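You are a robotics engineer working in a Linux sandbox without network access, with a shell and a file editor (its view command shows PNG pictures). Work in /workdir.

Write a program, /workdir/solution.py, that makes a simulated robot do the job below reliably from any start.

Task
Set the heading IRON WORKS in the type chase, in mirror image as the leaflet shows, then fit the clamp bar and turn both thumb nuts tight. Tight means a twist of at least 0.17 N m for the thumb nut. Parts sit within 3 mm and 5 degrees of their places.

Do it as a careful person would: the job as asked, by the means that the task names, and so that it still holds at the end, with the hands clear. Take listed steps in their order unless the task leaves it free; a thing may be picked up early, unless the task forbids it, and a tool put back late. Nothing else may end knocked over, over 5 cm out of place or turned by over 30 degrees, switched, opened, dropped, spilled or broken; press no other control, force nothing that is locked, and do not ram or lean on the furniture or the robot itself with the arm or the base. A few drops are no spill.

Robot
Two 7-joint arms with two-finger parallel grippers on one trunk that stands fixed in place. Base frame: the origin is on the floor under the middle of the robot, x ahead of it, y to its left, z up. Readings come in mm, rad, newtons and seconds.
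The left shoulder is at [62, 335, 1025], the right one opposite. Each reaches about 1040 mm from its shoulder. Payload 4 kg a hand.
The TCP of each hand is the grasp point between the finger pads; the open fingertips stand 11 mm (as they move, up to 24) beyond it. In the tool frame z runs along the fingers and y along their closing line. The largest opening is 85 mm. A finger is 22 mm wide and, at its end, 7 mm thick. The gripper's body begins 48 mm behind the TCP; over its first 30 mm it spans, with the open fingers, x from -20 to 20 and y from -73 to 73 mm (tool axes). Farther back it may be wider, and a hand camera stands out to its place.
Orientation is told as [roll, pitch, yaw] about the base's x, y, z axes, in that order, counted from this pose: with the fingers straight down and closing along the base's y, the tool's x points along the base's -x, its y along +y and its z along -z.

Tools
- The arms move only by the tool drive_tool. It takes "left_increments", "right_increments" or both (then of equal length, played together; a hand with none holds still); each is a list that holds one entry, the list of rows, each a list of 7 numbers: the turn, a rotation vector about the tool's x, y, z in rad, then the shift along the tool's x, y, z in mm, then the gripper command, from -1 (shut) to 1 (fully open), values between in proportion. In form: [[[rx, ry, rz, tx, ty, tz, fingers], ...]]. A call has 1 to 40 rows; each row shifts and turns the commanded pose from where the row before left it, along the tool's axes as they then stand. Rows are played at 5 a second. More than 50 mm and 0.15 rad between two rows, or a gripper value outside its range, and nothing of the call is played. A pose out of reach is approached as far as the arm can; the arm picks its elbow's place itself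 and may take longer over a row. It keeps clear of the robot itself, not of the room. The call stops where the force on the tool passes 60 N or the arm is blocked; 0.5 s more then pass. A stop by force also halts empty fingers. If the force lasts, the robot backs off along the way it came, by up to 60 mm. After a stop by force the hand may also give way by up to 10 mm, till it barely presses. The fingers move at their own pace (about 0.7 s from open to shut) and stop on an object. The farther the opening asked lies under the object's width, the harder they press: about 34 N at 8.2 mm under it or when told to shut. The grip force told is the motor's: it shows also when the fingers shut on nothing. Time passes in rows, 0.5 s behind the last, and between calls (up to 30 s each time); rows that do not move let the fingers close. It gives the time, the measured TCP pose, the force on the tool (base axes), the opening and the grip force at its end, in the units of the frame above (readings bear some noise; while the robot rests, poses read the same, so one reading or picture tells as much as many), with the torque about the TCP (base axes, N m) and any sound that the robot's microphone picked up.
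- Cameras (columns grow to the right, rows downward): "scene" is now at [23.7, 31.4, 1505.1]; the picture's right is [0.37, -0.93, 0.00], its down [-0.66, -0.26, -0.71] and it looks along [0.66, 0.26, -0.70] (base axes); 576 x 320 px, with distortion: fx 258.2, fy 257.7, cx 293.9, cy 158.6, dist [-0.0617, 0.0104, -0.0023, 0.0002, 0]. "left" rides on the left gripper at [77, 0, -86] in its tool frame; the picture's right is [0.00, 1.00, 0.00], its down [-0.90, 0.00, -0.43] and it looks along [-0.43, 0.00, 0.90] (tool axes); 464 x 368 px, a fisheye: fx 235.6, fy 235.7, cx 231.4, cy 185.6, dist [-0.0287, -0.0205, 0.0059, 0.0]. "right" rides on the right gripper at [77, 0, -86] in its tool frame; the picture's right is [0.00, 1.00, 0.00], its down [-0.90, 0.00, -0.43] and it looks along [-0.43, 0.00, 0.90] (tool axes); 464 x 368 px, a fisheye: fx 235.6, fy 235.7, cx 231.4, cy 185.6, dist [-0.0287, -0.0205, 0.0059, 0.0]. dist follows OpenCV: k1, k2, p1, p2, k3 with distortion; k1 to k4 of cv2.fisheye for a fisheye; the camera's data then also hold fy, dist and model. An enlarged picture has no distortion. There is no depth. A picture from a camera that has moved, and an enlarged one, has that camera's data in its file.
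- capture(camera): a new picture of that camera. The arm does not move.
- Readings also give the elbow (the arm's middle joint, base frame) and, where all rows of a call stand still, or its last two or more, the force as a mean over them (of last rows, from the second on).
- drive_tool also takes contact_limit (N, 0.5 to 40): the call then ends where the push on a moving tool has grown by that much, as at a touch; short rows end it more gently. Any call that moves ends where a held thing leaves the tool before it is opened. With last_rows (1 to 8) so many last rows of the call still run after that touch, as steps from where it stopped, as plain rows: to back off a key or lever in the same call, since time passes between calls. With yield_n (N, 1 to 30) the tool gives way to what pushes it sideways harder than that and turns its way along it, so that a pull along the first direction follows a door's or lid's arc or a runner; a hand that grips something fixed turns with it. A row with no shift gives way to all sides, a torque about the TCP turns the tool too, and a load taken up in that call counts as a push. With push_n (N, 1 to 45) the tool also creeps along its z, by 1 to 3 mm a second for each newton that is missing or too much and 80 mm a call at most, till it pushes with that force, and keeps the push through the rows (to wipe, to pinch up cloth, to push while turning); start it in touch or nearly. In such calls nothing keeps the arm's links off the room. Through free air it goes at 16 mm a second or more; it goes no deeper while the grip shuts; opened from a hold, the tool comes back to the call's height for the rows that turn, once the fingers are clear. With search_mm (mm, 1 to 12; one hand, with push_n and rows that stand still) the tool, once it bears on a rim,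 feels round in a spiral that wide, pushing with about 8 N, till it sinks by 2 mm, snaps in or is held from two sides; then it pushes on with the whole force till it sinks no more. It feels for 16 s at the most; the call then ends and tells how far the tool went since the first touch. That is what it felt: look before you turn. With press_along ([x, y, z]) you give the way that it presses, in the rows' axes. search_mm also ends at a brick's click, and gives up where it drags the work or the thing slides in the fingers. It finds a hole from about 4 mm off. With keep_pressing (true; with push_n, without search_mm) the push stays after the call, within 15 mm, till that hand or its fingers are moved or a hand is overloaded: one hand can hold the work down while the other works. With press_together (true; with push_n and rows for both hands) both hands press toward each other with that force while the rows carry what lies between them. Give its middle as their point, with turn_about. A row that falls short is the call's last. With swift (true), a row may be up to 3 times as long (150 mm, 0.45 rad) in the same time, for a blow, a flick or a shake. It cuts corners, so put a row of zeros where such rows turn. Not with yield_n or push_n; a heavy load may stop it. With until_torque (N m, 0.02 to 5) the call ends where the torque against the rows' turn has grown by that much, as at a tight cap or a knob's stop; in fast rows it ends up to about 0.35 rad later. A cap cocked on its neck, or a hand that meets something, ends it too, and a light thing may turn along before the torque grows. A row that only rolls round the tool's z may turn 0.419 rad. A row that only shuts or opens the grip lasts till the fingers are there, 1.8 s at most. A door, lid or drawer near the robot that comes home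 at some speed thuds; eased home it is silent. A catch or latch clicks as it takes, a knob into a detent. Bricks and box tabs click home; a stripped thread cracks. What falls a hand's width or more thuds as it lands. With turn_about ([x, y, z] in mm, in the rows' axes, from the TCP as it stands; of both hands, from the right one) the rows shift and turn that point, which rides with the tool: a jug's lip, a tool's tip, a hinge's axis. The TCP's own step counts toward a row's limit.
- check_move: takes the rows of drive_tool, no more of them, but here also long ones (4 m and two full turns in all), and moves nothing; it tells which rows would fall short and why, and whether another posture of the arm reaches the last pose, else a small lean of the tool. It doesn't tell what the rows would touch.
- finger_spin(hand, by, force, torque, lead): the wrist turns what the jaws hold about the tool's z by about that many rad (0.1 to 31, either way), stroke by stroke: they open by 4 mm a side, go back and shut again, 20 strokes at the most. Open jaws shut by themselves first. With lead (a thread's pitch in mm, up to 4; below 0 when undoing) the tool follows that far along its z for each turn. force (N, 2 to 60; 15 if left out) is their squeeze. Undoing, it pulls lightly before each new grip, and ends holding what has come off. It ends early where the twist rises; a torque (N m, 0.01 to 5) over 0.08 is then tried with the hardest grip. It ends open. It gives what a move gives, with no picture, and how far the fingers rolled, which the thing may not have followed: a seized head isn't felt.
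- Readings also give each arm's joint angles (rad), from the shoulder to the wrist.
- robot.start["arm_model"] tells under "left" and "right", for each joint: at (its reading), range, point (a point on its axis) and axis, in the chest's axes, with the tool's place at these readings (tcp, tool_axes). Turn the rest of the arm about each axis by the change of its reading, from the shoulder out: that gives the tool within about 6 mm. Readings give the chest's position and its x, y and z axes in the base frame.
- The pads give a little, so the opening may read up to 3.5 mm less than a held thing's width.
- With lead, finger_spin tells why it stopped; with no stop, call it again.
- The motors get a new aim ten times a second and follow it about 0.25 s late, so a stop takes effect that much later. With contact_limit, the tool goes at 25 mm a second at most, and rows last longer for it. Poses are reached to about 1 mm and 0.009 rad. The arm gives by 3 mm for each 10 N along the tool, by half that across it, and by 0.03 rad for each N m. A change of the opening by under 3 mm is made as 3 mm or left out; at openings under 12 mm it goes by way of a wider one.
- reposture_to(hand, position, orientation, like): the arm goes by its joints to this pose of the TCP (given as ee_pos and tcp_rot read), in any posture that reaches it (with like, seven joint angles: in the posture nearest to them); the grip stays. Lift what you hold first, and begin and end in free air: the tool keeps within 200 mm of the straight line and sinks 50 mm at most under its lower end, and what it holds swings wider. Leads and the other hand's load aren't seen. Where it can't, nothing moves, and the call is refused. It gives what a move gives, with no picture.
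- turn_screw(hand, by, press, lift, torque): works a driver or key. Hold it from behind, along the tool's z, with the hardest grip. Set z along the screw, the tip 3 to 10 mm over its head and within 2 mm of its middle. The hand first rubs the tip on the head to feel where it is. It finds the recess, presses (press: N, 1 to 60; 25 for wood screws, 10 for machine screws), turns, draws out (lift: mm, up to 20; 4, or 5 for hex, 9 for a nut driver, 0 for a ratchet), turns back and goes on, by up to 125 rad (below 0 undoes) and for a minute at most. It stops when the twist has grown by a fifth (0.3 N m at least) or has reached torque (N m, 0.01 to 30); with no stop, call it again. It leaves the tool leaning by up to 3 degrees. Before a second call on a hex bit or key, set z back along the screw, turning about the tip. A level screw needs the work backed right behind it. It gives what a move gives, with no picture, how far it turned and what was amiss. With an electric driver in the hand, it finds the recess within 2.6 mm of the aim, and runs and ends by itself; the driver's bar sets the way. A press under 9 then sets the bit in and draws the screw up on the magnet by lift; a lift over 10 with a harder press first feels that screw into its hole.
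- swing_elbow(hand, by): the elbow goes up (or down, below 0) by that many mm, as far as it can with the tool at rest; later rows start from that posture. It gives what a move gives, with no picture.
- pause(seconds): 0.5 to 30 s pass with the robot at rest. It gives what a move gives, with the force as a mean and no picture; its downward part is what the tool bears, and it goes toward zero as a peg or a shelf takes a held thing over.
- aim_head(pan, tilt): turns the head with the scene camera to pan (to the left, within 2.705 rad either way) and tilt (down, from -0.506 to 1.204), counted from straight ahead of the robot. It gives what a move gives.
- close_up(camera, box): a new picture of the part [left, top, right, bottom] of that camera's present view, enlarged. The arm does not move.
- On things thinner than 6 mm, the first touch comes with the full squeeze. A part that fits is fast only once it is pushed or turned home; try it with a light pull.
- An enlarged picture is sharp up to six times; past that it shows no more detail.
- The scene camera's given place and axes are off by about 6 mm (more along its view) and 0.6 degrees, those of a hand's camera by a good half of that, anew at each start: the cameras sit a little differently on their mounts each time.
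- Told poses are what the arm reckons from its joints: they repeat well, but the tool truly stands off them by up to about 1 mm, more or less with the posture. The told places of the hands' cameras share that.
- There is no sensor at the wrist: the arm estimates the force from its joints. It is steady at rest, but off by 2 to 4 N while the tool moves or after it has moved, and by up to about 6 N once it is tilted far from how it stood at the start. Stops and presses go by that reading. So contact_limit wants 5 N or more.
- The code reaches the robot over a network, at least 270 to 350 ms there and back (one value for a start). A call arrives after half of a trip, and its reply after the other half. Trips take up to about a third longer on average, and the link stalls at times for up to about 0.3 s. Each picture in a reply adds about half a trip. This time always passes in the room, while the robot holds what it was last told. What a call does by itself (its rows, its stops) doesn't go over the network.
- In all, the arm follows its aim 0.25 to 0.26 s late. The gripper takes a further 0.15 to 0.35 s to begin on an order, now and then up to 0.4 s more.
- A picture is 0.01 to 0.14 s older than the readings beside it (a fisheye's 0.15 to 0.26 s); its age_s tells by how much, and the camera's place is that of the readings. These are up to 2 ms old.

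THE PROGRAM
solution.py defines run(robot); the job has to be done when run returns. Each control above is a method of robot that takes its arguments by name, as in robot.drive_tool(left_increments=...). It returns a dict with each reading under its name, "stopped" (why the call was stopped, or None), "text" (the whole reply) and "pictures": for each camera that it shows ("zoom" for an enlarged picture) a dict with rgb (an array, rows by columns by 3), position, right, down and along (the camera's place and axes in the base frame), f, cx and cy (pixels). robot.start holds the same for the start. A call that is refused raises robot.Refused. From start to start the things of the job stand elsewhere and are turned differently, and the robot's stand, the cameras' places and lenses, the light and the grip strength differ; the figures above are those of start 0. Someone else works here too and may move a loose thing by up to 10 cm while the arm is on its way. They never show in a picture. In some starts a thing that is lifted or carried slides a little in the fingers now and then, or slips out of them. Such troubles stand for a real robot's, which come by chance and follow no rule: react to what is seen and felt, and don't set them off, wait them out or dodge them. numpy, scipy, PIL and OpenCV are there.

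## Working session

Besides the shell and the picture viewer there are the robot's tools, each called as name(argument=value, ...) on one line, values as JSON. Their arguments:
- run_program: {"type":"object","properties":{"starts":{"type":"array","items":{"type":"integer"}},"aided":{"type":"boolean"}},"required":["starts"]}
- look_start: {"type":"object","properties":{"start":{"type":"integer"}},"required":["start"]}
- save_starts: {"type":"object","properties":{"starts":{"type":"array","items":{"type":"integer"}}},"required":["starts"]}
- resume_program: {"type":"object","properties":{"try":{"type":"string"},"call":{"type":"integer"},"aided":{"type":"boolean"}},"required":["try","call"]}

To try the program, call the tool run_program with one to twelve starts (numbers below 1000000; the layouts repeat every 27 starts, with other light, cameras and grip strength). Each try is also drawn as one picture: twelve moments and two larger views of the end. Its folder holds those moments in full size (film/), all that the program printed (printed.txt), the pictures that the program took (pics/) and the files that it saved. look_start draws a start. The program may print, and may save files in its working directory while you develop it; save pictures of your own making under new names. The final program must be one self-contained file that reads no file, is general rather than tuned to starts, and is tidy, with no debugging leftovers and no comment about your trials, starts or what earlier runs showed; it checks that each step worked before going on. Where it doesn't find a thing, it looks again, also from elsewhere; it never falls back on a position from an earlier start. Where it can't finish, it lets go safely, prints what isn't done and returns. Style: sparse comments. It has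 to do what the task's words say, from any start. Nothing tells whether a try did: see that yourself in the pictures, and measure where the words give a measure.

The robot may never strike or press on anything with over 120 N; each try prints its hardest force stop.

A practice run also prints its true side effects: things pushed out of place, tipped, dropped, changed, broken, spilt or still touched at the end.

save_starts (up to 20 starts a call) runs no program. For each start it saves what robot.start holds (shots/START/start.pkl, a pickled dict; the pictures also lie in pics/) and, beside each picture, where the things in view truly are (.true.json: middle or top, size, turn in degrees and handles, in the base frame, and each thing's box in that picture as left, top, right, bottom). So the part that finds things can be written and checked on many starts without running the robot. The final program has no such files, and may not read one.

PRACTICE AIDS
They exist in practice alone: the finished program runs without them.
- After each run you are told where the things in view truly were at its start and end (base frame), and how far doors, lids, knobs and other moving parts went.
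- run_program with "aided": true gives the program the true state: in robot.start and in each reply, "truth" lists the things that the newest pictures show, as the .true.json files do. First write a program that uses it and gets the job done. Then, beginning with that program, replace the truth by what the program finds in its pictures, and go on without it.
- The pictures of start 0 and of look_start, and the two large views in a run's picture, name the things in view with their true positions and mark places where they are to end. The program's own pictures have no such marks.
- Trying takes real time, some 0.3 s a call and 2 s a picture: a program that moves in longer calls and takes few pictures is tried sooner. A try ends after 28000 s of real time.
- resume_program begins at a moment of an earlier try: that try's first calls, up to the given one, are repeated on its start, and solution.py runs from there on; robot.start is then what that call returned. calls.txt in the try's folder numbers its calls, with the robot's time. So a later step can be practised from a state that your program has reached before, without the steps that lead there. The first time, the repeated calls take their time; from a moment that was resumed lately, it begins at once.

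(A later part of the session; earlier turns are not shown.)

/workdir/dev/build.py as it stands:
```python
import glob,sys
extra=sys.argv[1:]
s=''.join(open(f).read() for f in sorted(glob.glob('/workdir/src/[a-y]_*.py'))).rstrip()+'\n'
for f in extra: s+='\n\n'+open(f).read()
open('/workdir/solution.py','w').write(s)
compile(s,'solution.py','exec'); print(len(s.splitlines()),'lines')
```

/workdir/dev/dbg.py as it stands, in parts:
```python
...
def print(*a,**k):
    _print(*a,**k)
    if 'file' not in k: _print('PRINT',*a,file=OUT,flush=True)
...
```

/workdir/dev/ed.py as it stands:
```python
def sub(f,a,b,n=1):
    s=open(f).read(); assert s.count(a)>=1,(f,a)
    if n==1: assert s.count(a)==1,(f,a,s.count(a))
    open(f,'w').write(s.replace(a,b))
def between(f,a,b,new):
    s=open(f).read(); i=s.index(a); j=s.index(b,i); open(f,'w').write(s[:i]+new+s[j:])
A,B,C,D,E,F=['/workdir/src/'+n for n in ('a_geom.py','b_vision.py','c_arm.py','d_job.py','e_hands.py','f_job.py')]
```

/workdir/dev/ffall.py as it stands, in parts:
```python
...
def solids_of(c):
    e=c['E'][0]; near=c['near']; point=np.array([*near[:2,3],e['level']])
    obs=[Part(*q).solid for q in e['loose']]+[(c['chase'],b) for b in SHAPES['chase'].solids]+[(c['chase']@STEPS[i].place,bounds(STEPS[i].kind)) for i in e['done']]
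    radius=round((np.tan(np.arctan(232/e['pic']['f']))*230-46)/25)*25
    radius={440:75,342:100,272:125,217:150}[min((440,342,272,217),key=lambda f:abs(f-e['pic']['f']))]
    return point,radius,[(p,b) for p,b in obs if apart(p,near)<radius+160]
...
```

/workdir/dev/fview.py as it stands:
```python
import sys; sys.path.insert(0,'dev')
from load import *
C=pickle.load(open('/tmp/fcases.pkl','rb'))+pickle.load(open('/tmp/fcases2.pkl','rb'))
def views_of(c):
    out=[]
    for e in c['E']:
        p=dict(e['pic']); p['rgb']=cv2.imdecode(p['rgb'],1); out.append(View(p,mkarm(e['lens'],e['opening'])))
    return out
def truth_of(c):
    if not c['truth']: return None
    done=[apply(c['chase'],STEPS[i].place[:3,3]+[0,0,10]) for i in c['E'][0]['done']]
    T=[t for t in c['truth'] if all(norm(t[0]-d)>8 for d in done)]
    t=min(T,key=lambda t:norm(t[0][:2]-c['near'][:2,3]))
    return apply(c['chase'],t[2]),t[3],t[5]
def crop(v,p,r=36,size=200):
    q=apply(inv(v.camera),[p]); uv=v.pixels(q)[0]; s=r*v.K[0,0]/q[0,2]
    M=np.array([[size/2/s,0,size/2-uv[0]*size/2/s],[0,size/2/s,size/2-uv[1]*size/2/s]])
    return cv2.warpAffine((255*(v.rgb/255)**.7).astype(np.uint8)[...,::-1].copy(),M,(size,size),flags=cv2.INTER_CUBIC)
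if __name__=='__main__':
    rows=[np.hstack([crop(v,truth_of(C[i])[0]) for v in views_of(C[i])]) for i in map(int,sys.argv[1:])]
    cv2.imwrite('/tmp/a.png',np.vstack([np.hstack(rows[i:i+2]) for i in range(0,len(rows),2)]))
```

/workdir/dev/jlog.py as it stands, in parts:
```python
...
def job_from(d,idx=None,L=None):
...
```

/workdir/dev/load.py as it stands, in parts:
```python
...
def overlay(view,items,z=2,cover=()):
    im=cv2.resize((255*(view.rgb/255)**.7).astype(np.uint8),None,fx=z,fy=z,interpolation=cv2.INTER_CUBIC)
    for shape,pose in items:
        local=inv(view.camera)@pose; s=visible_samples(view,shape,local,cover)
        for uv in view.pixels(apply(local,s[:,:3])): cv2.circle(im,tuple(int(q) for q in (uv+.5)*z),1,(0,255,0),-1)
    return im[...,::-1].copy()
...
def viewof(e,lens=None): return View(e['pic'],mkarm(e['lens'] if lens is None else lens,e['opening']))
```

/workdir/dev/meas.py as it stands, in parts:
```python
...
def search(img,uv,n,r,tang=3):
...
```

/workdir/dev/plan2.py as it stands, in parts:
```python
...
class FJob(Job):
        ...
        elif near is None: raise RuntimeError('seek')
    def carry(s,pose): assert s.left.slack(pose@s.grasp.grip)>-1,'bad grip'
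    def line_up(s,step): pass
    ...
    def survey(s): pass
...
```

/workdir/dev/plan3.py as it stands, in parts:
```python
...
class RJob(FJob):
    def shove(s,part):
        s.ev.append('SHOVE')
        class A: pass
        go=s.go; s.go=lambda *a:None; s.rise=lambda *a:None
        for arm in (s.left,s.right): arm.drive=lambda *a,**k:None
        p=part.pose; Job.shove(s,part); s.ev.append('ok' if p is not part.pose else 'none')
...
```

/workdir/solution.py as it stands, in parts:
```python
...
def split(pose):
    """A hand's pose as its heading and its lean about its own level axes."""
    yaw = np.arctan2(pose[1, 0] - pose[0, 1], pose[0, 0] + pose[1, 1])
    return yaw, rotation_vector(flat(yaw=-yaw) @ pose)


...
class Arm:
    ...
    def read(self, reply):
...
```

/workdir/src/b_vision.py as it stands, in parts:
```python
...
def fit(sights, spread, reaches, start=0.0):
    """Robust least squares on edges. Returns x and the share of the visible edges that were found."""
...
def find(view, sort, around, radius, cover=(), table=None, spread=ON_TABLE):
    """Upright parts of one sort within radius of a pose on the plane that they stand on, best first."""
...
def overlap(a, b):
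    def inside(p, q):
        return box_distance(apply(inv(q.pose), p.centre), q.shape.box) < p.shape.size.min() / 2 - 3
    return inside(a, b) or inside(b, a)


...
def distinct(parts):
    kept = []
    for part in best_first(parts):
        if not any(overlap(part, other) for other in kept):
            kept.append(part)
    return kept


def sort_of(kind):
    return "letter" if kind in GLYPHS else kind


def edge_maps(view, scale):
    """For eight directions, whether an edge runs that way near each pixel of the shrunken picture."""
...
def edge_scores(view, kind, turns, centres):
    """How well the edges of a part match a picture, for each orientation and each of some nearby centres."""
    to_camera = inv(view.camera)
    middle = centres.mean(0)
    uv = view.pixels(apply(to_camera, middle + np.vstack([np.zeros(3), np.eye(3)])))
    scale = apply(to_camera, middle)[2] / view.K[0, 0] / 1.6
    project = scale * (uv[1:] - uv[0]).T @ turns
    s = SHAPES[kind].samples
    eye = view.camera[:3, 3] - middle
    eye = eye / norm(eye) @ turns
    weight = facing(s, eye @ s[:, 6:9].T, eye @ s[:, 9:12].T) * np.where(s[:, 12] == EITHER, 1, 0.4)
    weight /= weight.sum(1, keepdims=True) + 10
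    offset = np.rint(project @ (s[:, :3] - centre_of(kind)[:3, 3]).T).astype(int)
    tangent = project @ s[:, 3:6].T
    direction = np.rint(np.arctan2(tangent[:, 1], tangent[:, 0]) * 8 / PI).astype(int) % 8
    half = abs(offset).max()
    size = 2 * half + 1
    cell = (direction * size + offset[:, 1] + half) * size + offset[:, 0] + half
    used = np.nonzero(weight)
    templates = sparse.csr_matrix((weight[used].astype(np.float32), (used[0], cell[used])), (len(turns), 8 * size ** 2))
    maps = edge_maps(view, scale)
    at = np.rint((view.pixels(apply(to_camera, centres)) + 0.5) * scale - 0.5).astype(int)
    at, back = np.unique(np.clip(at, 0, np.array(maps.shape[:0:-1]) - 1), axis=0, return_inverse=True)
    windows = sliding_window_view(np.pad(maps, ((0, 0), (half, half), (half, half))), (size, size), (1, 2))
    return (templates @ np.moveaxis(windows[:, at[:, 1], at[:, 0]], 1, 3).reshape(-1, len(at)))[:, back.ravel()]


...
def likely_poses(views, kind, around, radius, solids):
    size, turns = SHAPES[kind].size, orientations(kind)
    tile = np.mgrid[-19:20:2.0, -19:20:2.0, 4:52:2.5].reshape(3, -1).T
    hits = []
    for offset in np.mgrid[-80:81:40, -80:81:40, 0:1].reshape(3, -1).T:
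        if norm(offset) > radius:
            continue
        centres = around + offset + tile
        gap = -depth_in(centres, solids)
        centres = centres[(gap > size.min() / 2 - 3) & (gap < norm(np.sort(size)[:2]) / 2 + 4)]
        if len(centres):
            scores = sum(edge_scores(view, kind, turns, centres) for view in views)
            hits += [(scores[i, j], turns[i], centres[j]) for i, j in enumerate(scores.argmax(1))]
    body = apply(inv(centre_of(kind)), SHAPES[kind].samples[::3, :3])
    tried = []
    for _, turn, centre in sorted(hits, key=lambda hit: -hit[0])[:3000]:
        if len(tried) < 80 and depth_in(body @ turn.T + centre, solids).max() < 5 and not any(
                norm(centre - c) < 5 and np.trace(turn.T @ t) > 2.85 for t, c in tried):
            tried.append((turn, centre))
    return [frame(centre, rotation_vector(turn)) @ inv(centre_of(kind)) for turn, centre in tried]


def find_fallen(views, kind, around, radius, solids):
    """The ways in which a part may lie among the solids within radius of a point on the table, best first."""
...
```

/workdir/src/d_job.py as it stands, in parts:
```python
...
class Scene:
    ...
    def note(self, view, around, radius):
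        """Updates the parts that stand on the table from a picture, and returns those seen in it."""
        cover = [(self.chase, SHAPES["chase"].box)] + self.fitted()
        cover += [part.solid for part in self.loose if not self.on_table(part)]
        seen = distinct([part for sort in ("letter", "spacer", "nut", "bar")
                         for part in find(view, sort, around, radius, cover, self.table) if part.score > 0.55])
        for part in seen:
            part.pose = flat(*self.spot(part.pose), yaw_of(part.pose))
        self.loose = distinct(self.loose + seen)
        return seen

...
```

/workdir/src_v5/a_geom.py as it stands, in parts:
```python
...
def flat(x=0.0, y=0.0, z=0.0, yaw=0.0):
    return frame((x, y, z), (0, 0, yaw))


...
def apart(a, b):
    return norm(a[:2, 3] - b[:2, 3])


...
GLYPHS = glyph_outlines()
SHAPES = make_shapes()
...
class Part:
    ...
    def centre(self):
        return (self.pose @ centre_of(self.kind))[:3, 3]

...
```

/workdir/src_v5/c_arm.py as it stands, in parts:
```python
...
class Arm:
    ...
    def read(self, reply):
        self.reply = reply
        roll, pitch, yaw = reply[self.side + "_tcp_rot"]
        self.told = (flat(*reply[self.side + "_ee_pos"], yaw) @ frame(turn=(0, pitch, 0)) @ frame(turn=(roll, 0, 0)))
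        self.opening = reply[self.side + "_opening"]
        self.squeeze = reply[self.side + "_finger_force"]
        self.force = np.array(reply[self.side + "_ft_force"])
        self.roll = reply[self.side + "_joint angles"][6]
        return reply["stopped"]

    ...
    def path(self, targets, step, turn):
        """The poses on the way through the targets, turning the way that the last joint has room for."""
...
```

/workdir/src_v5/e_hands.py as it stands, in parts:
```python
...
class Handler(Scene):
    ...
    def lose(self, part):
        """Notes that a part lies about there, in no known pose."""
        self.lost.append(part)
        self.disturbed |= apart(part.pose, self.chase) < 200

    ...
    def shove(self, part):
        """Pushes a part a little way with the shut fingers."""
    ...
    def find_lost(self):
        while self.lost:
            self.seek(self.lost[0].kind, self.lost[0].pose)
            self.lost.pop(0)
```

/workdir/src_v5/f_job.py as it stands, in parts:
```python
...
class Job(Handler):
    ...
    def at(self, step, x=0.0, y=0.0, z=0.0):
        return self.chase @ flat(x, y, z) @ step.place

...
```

```bash
cd /workdir; free -m; cat /sys/fs/cgroup/memory.max /sys/fs/cgroup/memory.peak /sys/fs/cgroup/memory.events 2>/dev/null; ulimit -a | grep -i "mem\|cpu"; dmesg 2>/dev/null | tail -3; ls -la --time-style=full-iso runs/029_start129 runs/029_start132/trace.txt runs/029_start111/trace.txt; for f in runs/029_*/trace.txt; do tail -n1 $f|cut -c1-80; done
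rm -f /tmp/lp131.pkl; /usr/bin/time -v python dev/ffall.py 131 2>&1 | grep -i "maximum res\|^131\|elapsed" | cut -c1-150
```

```text
               total        used        free      shared  buff/cache   available
Mem:            3984         293        3768          13          93        3691
Swap:              0           0           0
max locked memory           (kbytes, -l) 8192
max memory size             (kbytes, -m) unlimited
cpu time                   (seconds, -t) unlimited
virtual memory              (kbytes, -v) unlimited
-rw-r--r-- 1 agent agent 14728 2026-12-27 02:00:20.417150451 +0000 runs/029_start111/trace.txt
-rw-r--r-- 1 agent agent 15929 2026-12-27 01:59:09.925153617 +0000 runs/029_start132/trace.txt

runs/029_start129:
total 1688
drwxr-xr-x  4 agent agent    4096 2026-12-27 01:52:32.617171459 +0000 .
drwxr-xr-x 85 agent agent    4096 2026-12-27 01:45:45.517189742 +0000 ..
-rw-r--r--  1 agent agent     870 1970-01-01 00:00:00.000000000 +0000 calls.txt
drwxr-xr-x  2 agent agent    4096 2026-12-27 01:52:32.237171476 +0000 film
-rw-r--r--  1 agent agent 1589370 1970-01-01 00:00:00.000000000 +0000 film.png
drwxr-xr-x  2 agent agent    4096 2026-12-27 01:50:57.071328371 +0000 pics
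-rw-r--r--  1 agent agent      55 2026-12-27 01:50:04.644280570 +0000 printed.txt
-rw-r--r--  1 agent agent  104508 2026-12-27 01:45:14.917790023 +0000 solution.py
-rw-r--r--  1 agent agent    3711 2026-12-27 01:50:57.489175731 +0000 trace.txt
real 874 cpu 244
real 947 cpu 298
real 2526 cpu 1324
real 934 cpu 243
CHASE True [708.68 263.66 740.38] -80.4
real 834 cpu 196
```

```bash
cd /workdir; cat dev/jlog.py dev/load.py; grep -n "pic.*\(seek<find_lost<put_right\|recheck\)" runs/029_start124/trace.txt | head -20
```

```text
import sys; sys.path.insert(0,'dev')
from load import *
def job_from(d,idx=None,L=None):
    L=L or loadlog(d); f=glob.glob(f'/workdir/runs/{d}*')[0]
    st=pickle.load(open('/workdir/shots/0/start.pkl','rb')); j=Job(types.SimpleNamespace(start=st,Refused=KeyError))
    k=[i for i,e in enumerate(L) if e['loose']][0]
    s=[i for i in range(k) if L[i]['tag'].startswith('sweep<survey')][-5:]
    e=L[k]; j.left.lens=e['lens']; views=[View(L[i]['pic'],mkarm(e['lens'],L[i]['opening'])) for i in s]
    j.level=e['level']; j.table=Table(views,flat(*WORKSPACE[2][:2],j.level),e['chase'])
    j.firm_ground=cv2.convexHull(np.float32([q[1][:3,3] for q in e['loose']]+list(apply(e['chase'],corners(bounds('chase')))))[:,:2].copy())
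    e=L[k if idx is None else idx]; j.chase=e['chase']; j.done={STEPS[i] for i in e['done']}; j.loose=[Part(*q) for q in e['loose']]; j.active=j.left; j.views=views
    return j,L
def tmap(j,z=3):
    ims=[v.plan(j.table.middle,700,step=4) for v in j.views]
    im=sum(i*s[...,None] for i,s in ims)/(sum(s for i,s in ims)[...,None]+1e-6)
    im=cv2.resize((255*(im/255)**.7).astype(np.uint8)[...,::-1],None,fx=z,fy=z)
    for m,c in ((j.table.room>0,(0,0,255)),(j.table.inside>0,(0,255,0))):
        cs,_=cv2.findContours(cv2.resize(m.astype(np.uint8),None,fx=z,fy=z,interpolation=0),cv2.RETR_LIST,cv2.CHAIN_APPROX_NONE); cv2.drawContours(im,cs,-1,c,1)
    return np.ascontiguousarray(np.rot90(im[::-1],1)[::1,::1])
import glob,pickle,time,json,types
G={}
for f in sorted(glob.glob('/workdir/src/[a-y]_*.py')): exec(compile(open(f).read(),f,'exec'),G)
globals().update({k:v for k,v in G.items() if not k.startswith('__')})
np.set_printoptions(precision=2,suppress=True,linewidth=200)
def kind_of(n): return {'type chase':'chase','spacing block':'spacer','clamp bar':'bar','thumb nut':'nut'}.get(n, n[7].upper() if n.startswith('letter') else None)
def mkarm(e=None,op=85): return types.SimpleNamespace(lens=np.zeros(6) if e is None else np.array(e,float),opening=op)
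def overlay(view,items,z=2,cover=()):
    im=cv2.resize((255*(view.rgb/255)**.7).astype(np.uint8),None,fx=z,fy=z,interpolation=cv2.INTER_CUBIC)
    for shape,pose in items:
        local=inv(view.camera)@pose; s=visible_samples(view,shape,local,cover)
        for uv in view.pixels(apply(local,s[:,:3])): cv2.circle(im,tuple(int(q) for q in (uv+.5)*z),1,(0,255,0),-1)
    return im[...,::-1].copy()
def loadlog(d):
    L=pickle.load(open(glob.glob(f'/workdir/runs/{d}*/log.pkl')[0] if '/' not in d else d,'rb'))
    for e in L:
        if e.get('pic') is not None and e['pic']['rgb'].ndim<3: e['pic']['rgb']=cv2.imdecode(e['pic']['rgb'],1)
    return L
def viewof(e,lens=None): return View(e['pic'],mkarm(e['lens'] if lens is None else lens,e['opening']))
24:23 pic 10 recheck<take
42:35 pic 12 seek<find_lost<put_right
44:37 pic 13 seek<find_lost<put_right
55:45 pic 17 recheck<shift<put_right
71:59 pic 20 recheck<take
89:71 pic 22 seek<find_lost<put_right
91:73 pic 23 seek<find_lost<put_right
132:105 pic 39 sweep<seek<find_lost<put_right
133:106 pic 40 seek<find_lost<put_right
134:107 pic 41 seek<find_lost<put_right
135:108 pic 42 seek<find_lost<put_right
136:109 pic 43 seek<find_lost<put_right
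137:110 pic 44 seek<find_lost<put_right
139:112 pic 45 sweep<seek<find_lost<put_right
140:113 pic 46 seek<find_lost<put_right
141:114 pic 47 seek<find_lost<put_right
142:115 pic 48 seek<find_lost<put_right
143:116 pic 49 seek<find_lost<put_right
144:117 pic 50 seek<find_lost<put_right
152:123 pic 53 recheck<shift<take
```

```bash
cd /workdir; cat > /tmp/t.py <<'E'
import sys,resource; sys.path.insert(0,'dev'); ids=list(map(int,sys.argv[1:])); sys.argv=sys.argv[:1]
from ffall import *
print('base',resource.getrusage(0).ru_maxrss//1024)
for i in ids:
    c=C[i]; V=views_of(c); point,radius,solids=solids_of(c); t=time.time()
    p=find_fallen(V,c['kind'],point,radius,solids)[0]
    print(i,c['kind'],round(p.score,2),p.centre,'MB',resource.getrusage(0).ru_maxrss//1024,round(time.time()-t))
E
python /tmp/t.py 82 131 99
cat > /tmp/t2.py <<'E'
import sys; sys.path.insert(0,'dev')
from jlog import *
j,L=job_from('029_start124',22)
ims=[cv2.resize(overlay(viewof(L[i]),[],1),(400,400)) for i in (22,23,24,25,26,53)]
cv2.imwrite('/tmp/a.png',np.vstack([np.hstack(ims[:3]),np.hstack(ims[3:])]))
for i in (22,23,53):
    v=viewof(L[i]); cover=[(j.chase,SHAPES['chase'].box)]
    print(i,[(p.centre,p.score) for p in find(v,'bar',flat(774,351,j.level),100,cover,j.table)],[(p.centre,p.score) for p in find(v,'bar',flat(774,351,j.level),100,(),j.table)])
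E
python /tmp/t2.py
```

```text
base 246
82 W 0.87 [675.83 313.43 764.2 ] MB 727 48
131 bar 0.53 [742.95 221.42 762.27] MB 1047 63
99 bar 0.72 [693.13 254.45 777.04] MB 1058 60
22 [(array([776.03, 352.09, 745.43]), np.float64(0.6516821372520082))] [(array([775.59, 356.51, 745.44]), np.float64(0.5702243125737821)), (array([698.99, 318.7 , 745.44]), np.float64(0.5411585039580646))]
23 [(array([774.55, 351.16, 745.43]), np.float64(0.8125216430164428))] [(array([774.55, 351.16, 745.43]), np.float64(0.7979840403534026)), (array([706.34, 312.38, 745.44]), np.float64(0.5056661179213054))]
53 [(array([774.37, 351.33, 745.43]), np.float64(0.8032086217160006))] [(array([774.37, 351.33, 745.43]), np.float64(0.7836519801373263))]
```

View /tmp/a.png

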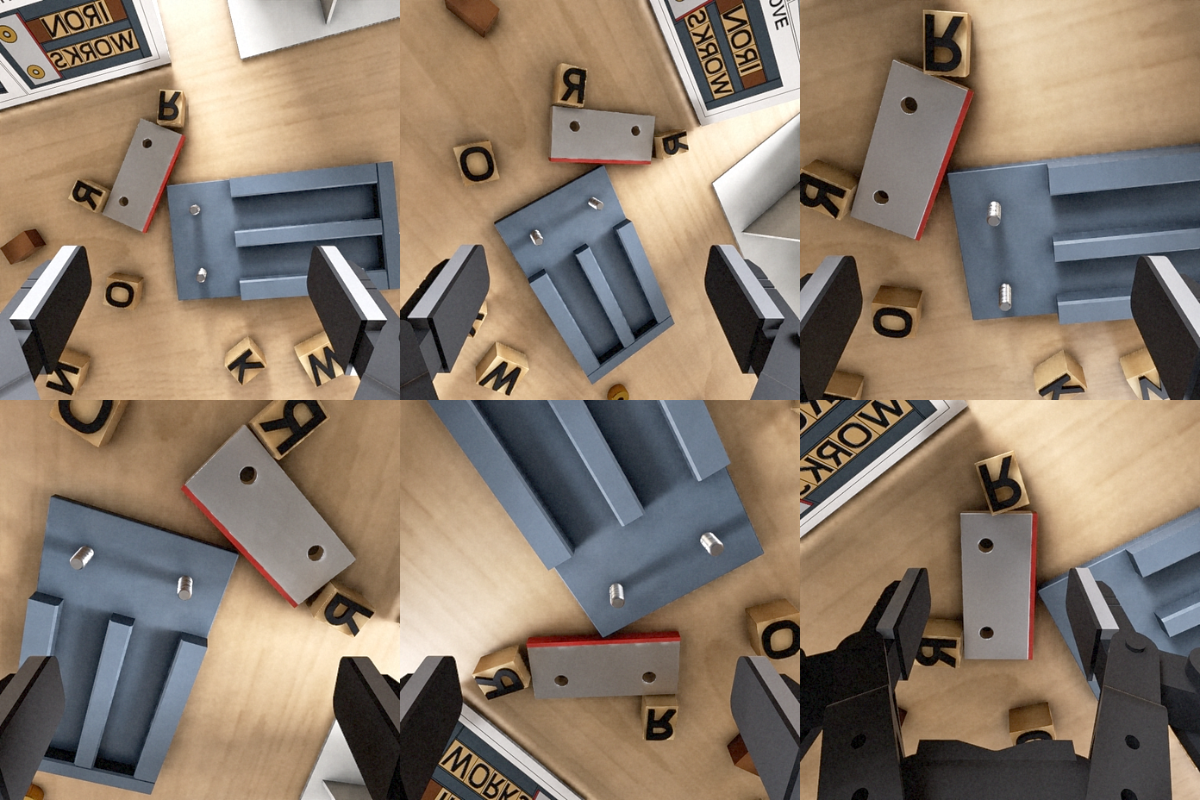

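```bash
cd /workdir; python - <<'E'
import sys; sys.path.insert(0,'dev')
from ed import *
sub(B,'''    """How well the edges of a part match a picture, for each orientation and each of some nearby centres."""''',
'''    """How well the edges of a part match a picture, by orientation and pixel, and the pixel of each nearby centre."""''')
sub(B,"""    return (templates @ np.moveaxis(windows[:, at[:, 1], at[:, 0]], 1, 3).reshape(-1, len(at)))[:, back.ravel()]
""","""    scores = [templates @ np.moveaxis(windows[:, few[:, 1], few[:, 0]], 1, 3).reshape(-1, len(few))
              for few in np.array_split(at, len(at) // 64 + 1)]
    return np.hstack(scores), back.ravel()
""")
sub(B,"""            scores = sum(edge_scores(view, kind, turns, centres) for view in views)
            hits += [(scores[i, j], turns[i], centres[j]) for i, j in enumerate(scores.argmax(1))]
""","""            matches = [edge_scores(view, kind, turns, centres) for view in views]
            totals = (sum(scores[i][pixels] for scores, pixels in matches) for i in range(len(turns)))
            hits += [(total.max(), turn, centres[total.argmax()]) for turn, total in zip(turns, totals)]
""")
sub(D,"""        self.loose = distinct(self.loose + seen)
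""","""        moved = [old for old in self.loose for part in seen if part.kind == old.kind and part.score > 0.7
                 and overlap(part, old) and apart(part.pose, old.pose) > 6]
        self.loose = distinct([old for old in self.loose if old not in moved] + seen)
""")
E
awk 'length>120 {print FILENAME": "FNR}' src/*.py; python /tmp/t.py 82 131 99
cat >> /tmp/t2.py <<'E'
j,L=job_from('029_start124',22)
for i in (22,23):
    j.note(viewof(L[i]),flat(741,304,j.level),190); print([(p.kind,p.centre[:2].round(),round(float(p.score),2)) for p in j.loose if p.kind in ('R','bar')])
E
python /tmp/t2.py | tail -2
```

```text
base 246
82 W 0.87 [675.83 313.43 764.2 ] MB 582 34
131 bar 0.53 [742.95 221.42 762.27] MB 588 53
99 bar 0.72 [693.13 254.45 777.04] MB 588 45
[('R', array([829., 310.]), 0.8), ('R', array([769., 404.]), 0.76), ('bar', array([775., 351.]), 0.65)]
[('bar', array([775., 351.]), 0.81), ('R', array([829., 310.]), 0.8), ('R', array([768., 404.]), 0.77)]
```

```bash
cd /workdir; python dev/build.py; python - <<'E'
import ast,collections,re
s=open('solution.py').read(); t=ast.parse(s)
loads=collections.Counter(); 
for n in ast.walk(t):
    if isinstance(n,ast.Name) and isinstance(n.ctx,ast.Load): loads[n.id]+=1
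    if isinstance(n,ast.Attribute) and isinstance(n.ctx,ast.Load): loads[n.attr]+=1
for n in ast.walk(t):
    if isinstance(n,(ast.FunctionDef,ast.ClassDef)) and not loads[n.name] and not n.name.startswith('__'): print('unused def',n.name)
    if isinstance(n,ast.Name) and isinstance(n.ctx,ast.Store) and not loads[n.id] and n.id!='_': print('unused name',n.id,n.lineno)
    if isinstance(n,ast.Attribute) and isinstance(n.ctx,ast.Store) and not loads[n.attr]: print('unused attr',n.attr,n.lineno)
    if isinstance(n,ast.FunctionDef):
        L={m.id for m in ast.walk(n) if isinstance(m,ast.Name) and isinstance(m.ctx,ast.Load)}
        for a in n.args.args:
            if a.arg not in L and a.arg!='self': print('unused arg',n.name,a.arg)
        for m in ast.walk(n):
            if isinstance(m,ast.Name) and isinstance(m.ctx,ast.Store) and m.id not in L and m.id!='_': print('unused local',n.name,m.id)
print([l for l in s.split('\n') if re.search(r'truth|open\(|pickle|DBG|start \d|trial',l)])
print(max(map(len,s.split('\n'))))
E
grep -n "#" solution.py | grep -v "# ---"; timeout 400 python dev/plan2.py 2 | cut -c1-150
```

```text
2083 lines
unused def sort_of
unused attr squeeze 993
['    trials = sorted((fit(sights, spread, coarse, start) for start in starts), key=lambda trial: -trial[1])', '    return max((fit(sights, spread, fine, x) for x, _ in trials[:3]), key=lambda trial: trial[1])']
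120
87:# Chase frame: on the table under its middle, x toward the end wall, y toward the first line.
281:# Hand frame: at the TCP, z toward the wrist, y along the closing line, the camera on the side of -x.
610:# kind: feature, map step, least correlation, least contrast
926:        # Glare is as pale as the floor, but no edge parts it from the wood.
1986:        # Pressing down bends the arm outward, so a block goes in more easily from the robot's side.
Traceback (most recent call last):
  File "/workdir/dev/plan2.py", line 49, in <module>
    try: j.run(); r='ok' if not j.todo else 'FAIL'
         ~~~~~^^
  File "/workdir/src/f_job.py", line 18, in run
    self.fit(step)
    ~~~~~~~~^^^^^^
  File "/workdir/src/f_job.py", line 177, in fit
    self.take(step)
    ~~~~~~~~~^^^^^^
  File "/workdir/src/e_hands.py", line 314, in take
    self.shift(parts[0], step)
    ~~~~~~~~~~^^^^^^^^^^^^^^^^
  File "/workdir/src/e_hands.py", line 270, in shift
    self.shove(part)
    ~~~~~~~~~~^^^^^^
  File "/workdir/src/e_hands.py", line 296, in shove
    self.go(arm, raised(hand, HOVER), 0)
    ~~~~~~~^^^^^^^^^^^^^^^^^^^^^^^^^^^^^
  File "/workdir/src/d_job.py", line 109, in go
    arm.move(*self.clear_way(arm, arm.aim, arm.drawn_in(pose))[1:])
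    ~~~~~~~~^^^^^^^^^^^^^^^^^^^^^^^^^^^^^^^^^^^^^^^^^^^^^^^^^^^^^^^
  File "/workdir/src/c_arm.py", line 116, in move
    stopped = self.drive(*targets, **options)
  File "/workdir/src/c_arm.py", line 100, in drive
    stopped = self.read(self.robot.drive_tool(**increments, **options))
                        ^^^^^^^^^^^^^^^^^^^^^
AttributeError: 'types.SimpleNamespace' object has no attribute 'drive_tool'
```

```bash
cd /workdir; python - <<'E'
import sys; sys.path.insert(0,'dev')
from ed import *
sub(B,'''def sort_of(kind):
    return "letter" if kind in GLYPHS else kind


''','')
sub(C,'''        self.squeeze = reply[self.side + "_finger_force"]
''','')
sub(C,'''        self.reply = reply
''','')
sub(B,'''    trials = sorted((fit(sights, spread, coarse, start) for start in starts), key=lambda trial: -trial[1])
    return max((fit(sights, spread, fine, x) for x, _ in trials[:3]), key=lambda trial: trial[1])''',
'''    rough = sorted((fit(sights, spread, coarse, start) for start in starts), key=lambda result: -result[1])
    return max((fit(sights, spread, fine, x) for x, _ in rough[:3]), key=lambda result: result[1])''')
sub('dev/plan2.py',"    def carry(s,pose):","""    def shove(s,part):
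        s.ev.append('!SHOVE'); s.go=lambda *a:None; s.rise=lambda *a:None
        for arm in (s.left,s.right): arm.drive=lambda *a,**k:None
        p=part.pose; Job.shove(s,part); s.ev.append('ok' if p is not part.pose else 'none')
    def carry(s,pose):""")
E
grep -n "\.reply\|squeeze" src/*.py dev/dbg.py
(timeout 500 python dev/plan2.py 2,3 > /tmp/o1 2>&1 & timeout 500 python dev/plan2.py 4,5 > /tmp/o2 2>&1; wait); cut -c1-220 /tmp/o1 /tmp/o2
cat > dev/shovet.py <<'E'
def _r(self):
    self.survey()
    for kind in ('I','bar','nut','W'):
        part=[p for p in self.loose if p.kind==kind][0]; before=part.centre; self.loose.remove(part); self.lose(part); self.setbacks=1
        self.shove(part); guess=part.centre; self.find_lost()
        now=min((p for p in self.loose if p.kind==kind),key=lambda p:norm(p.centre-guess))
        print(kind,self.active.side,'was',before,'expected',guess,'seen',now.centre,now.upright)
Job.run=_r
E
python dev/build.py dev/dbg.py dev/shovet.py
```

```text
2 018_start113 ok CH14 ~spa ~I ! !SHOVE ok ! IL0.1 ~O ~spa spaL0.3 OR0.0 nutL0.2 17.0
2139 lines
```

run_program(starts=[126,118], aided=true)

```text
start 126: the program ran to its end; ended at 186 s after 56 calls; force stops 0; side effects: none; picture: runs/030_start126/film.png
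truly, at the start (base frame, mm): type chase middle [720.0, 246.0, 755.0], turned -90.0 degrees; spacing block middle [543.0, 452.0, 749.0], turned -163.0 degrees; letter i block middle [633.0, 282.0, 752.0], turned 90.0 degrees; letter r block middle [707.0, 406.0, 752.0], turned -36.0 degrees; letter o block middle [678.0, -79.0, 752.0], turned 144.0 degrees; letter n block middle [654.0, 504.0, 752.0], turned 26.0 degrees; spacing block middle [625.0, 378.0, 749.0], turned -141.0 degrees; letter w block middle [607.0, 187.0, 752.0], turned -164.0 degrees; letter o block middle [719.0, 648.0, 752.0], turned 45.0 degrees; letter r block middle [571.0, 540.0, 752.0], turned -157.0 degrees; letter k block middle [554.0, -189.0, 752.0], turned -4.0 degrees; letter s block middle [582.0, 259.0, 752.0], turned 63.0 degrees; clamp bar middle [646.0, 11.0, 745.0], turned -142.0 degrees; thumb nut middle [866.0, 275.0, 746.0], turned 162.0 degrees; thumb nut middle [760.0, -163.0, 746.0], turned 85.0 degrees; letter e block middle [690.0, 560.0, 752.0], turned -90.0 degrees
truly, at the end (base frame, mm): type chase middle [720.0, 246.0, 755.0], turned -90.0 degrees; spacing block middle [543.0, 452.0, 749.0], turned -163.0 degrees; letter i block middle [633.0, 308.0, 752.0], turned 90.0 degrees; letter r block middle [707.0, 406.0, 752.0], turned -36.0 degrees; letter o block middle [678.0, -79.0, 752.0], turned 144.0 degrees; letter n block middle [654.0, 504.0, 752.0], turned 26.0 degrees; spacing block middle [625.0, 378.0, 749.0], turned -141.0 degrees; letter w block middle [583.0, 179.0, 752.0], turned -163.0 degrees; letter o block middle [719.0, 648.0, 752.0], turned 45.0 degrees; letter r block middle [571.0, 540.0, 752.0], turned -157.0 degrees; letter k block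 middle [554.0, -189.0, 752.0], turned -4.0 degrees; letter s block middle [582.0, 259.0, 752.0], turned 63.0 degrees; clamp bar middle [631.0, 29.0, 745.0], turned -142.0 degrees; thumb nut middle [735.0, -162.0, 746.0], turned 80.0 degrees; chalk pack middle [670.0, -515.0, 750.0], turned 0.0 degrees; letter e block middle [690.0, 560.0, 752.0], turned -90.0 degrees
I left was [635.73 283.27 750.98] expected [635.64 307.27 750.98] seen [634.77 308.96 750.98] True
bar left was [647.51  11.85 745.98] expected [632.75  30.78 745.98] seen [634.39  28.61 745.98] True
nut left was [ 761.29 -163.03  746.98] expected [ 737.29 -163.03  746.98] seen [ 737.34 -161.87  746.98] True
W left was [608.89 187.59 750.98] expected [585.93 180.62 750.98] seen [584.78 179.88 750.98] True
Not done: spacer in line 1, I in line 1, R in line 1, O in line 1, N in line 1, spacer in line 1, W in line 2, O in line 2, R in line 2, K in line 2, S in line 2, clamp bar, thumb nut 1, thumb nut 2

start 118: the program ran to its end; ended at 230 s after 64 calls; force stops 0; side effects: none; picture: runs/030_start118/film.png
truly, at the start (base frame, mm): type chase middle [739.0, 213.0, 755.0], turned -175.0 degrees; spacing block middle [595.0, 141.0, 749.0], turned 83.0 degrees; letter i block middle [601.0, 189.0, 752.0], turned -113.0 degrees; letter r block middle [712.0, 322.0, 752.0], turned 109.0 degrees; letter o block middle [572.0, -47.0, 752.0], turned -114.0 degrees; letter n block middle [747.0, 503.0, 752.0], turned -113.0 degrees; spacing block middle [556.0, 294.0, 749.0], turned 52.0 degrees; letter w block middle [742.0, 47.0, 752.0], turned -37.0 degrees; letter o block middle [728.0, 397.0, 752.0], turned -77.0 degrees; letter r block middle [675.0, 627.0, 752.0],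 turned -124.0 degrees; letter k block middle [630.0, 349.0, 752.0], turned 100.0 degrees; letter s block middle [590.0, 452.0, 752.0], turned 114.0 degrees; clamp bar middle [680.0, -48.0, 745.0], turned 176.0 degrees; thumb nut middle [618.0, -174.0, 746.0], turned 118.0 degrees; thumb nut middle [622.0, 19.0, 746.0], turned -155.0 degrees; chalk pack middle [670.0, -515.0, 750.0], turned 0.0 degrees
truly, at the end (base frame, mm): type chase middle [739.0, 213.0, 755.0], turned -175.0 degrees; spacing block middle [595.0, 141.0, 749.0], turned 83.0 degrees; letter i block middle [611.0, 214.0, 752.0], turned -113.0 degrees; letter r block middle [712.0, 322.0, 752.0], turned 109.0 degrees; letter o block middle [572.0, -47.0, 752.0], turned -114.0 degrees; letter n block middle [747.0, 503.0, 752.0], turned -113.0 degrees; spacing block middle [556.0, 294.0, 749.0], turned 52.0 degrees; letter w block middle [720.0, 64.0, 752.0], turned -36.0 degrees; letter o block middle [728.0, 397.0, 752.0], turned -77.0 degrees; letter r block middle [675.0, 627.0, 752.0], turned -124.0 degrees; letter k block middle [630.0, 349.0, 752.0], turned 100.0 degrees; letter s block middle [590.0, 452.0, 752.0], turned 114.0 degrees; clamp bar middle [678.0, -75.0, 745.0], turned 176.0 degrees; thumb nut middle [592.0, -173.0, 746.0], turned 110.0 degrees; thumb nut middle [622.0, 19.0, 746.0], turned -155.0 degrees; chalk pack middle [670.0, -515.0, 750.0], turned 0.0 degrees
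I left was [600.11 187.65 749.17] expected [609.41 209.77 749.17] seen [611.16 211.63 749.17] True
bar left was [679.22 -48.22 744.17] expected [677.59 -72.16 744.17] seen [677.41 -76.26 744.17] True
nut left was [ 617.85 -174.44  745.17] expected [ 593.85 -174.44  745.17] seen [ 590.49 -175.49  745.17] True
W left was [741.42  44.91 749.17] expected [722.02  59.04 749.17] seen [719.13  61.28 749.17] True
Not done: spacer in line 1, I in line 1, R in line 1, O in line 1, N in line 1, spacer in line 1, W in line 2, O in line 2, R in line 2, K in line 2, S in line 2, clamp bar, thumb nut 1, thumb nut 2
```

```bash
cd /workdir; python dev/build.py; rm -rf src_v6; cp -r src src_v6; cp solution.py solution_v6.py; tail -n 8 solution.py; md5sum solution.py
```

```text
2077 lines
            self.span_nut(step)
        return False


def run(robot):
    job = Job(robot)
    job.run()
    job.finish()
b6c077913bd0163523e2c5ccebadef84  solution.py
```

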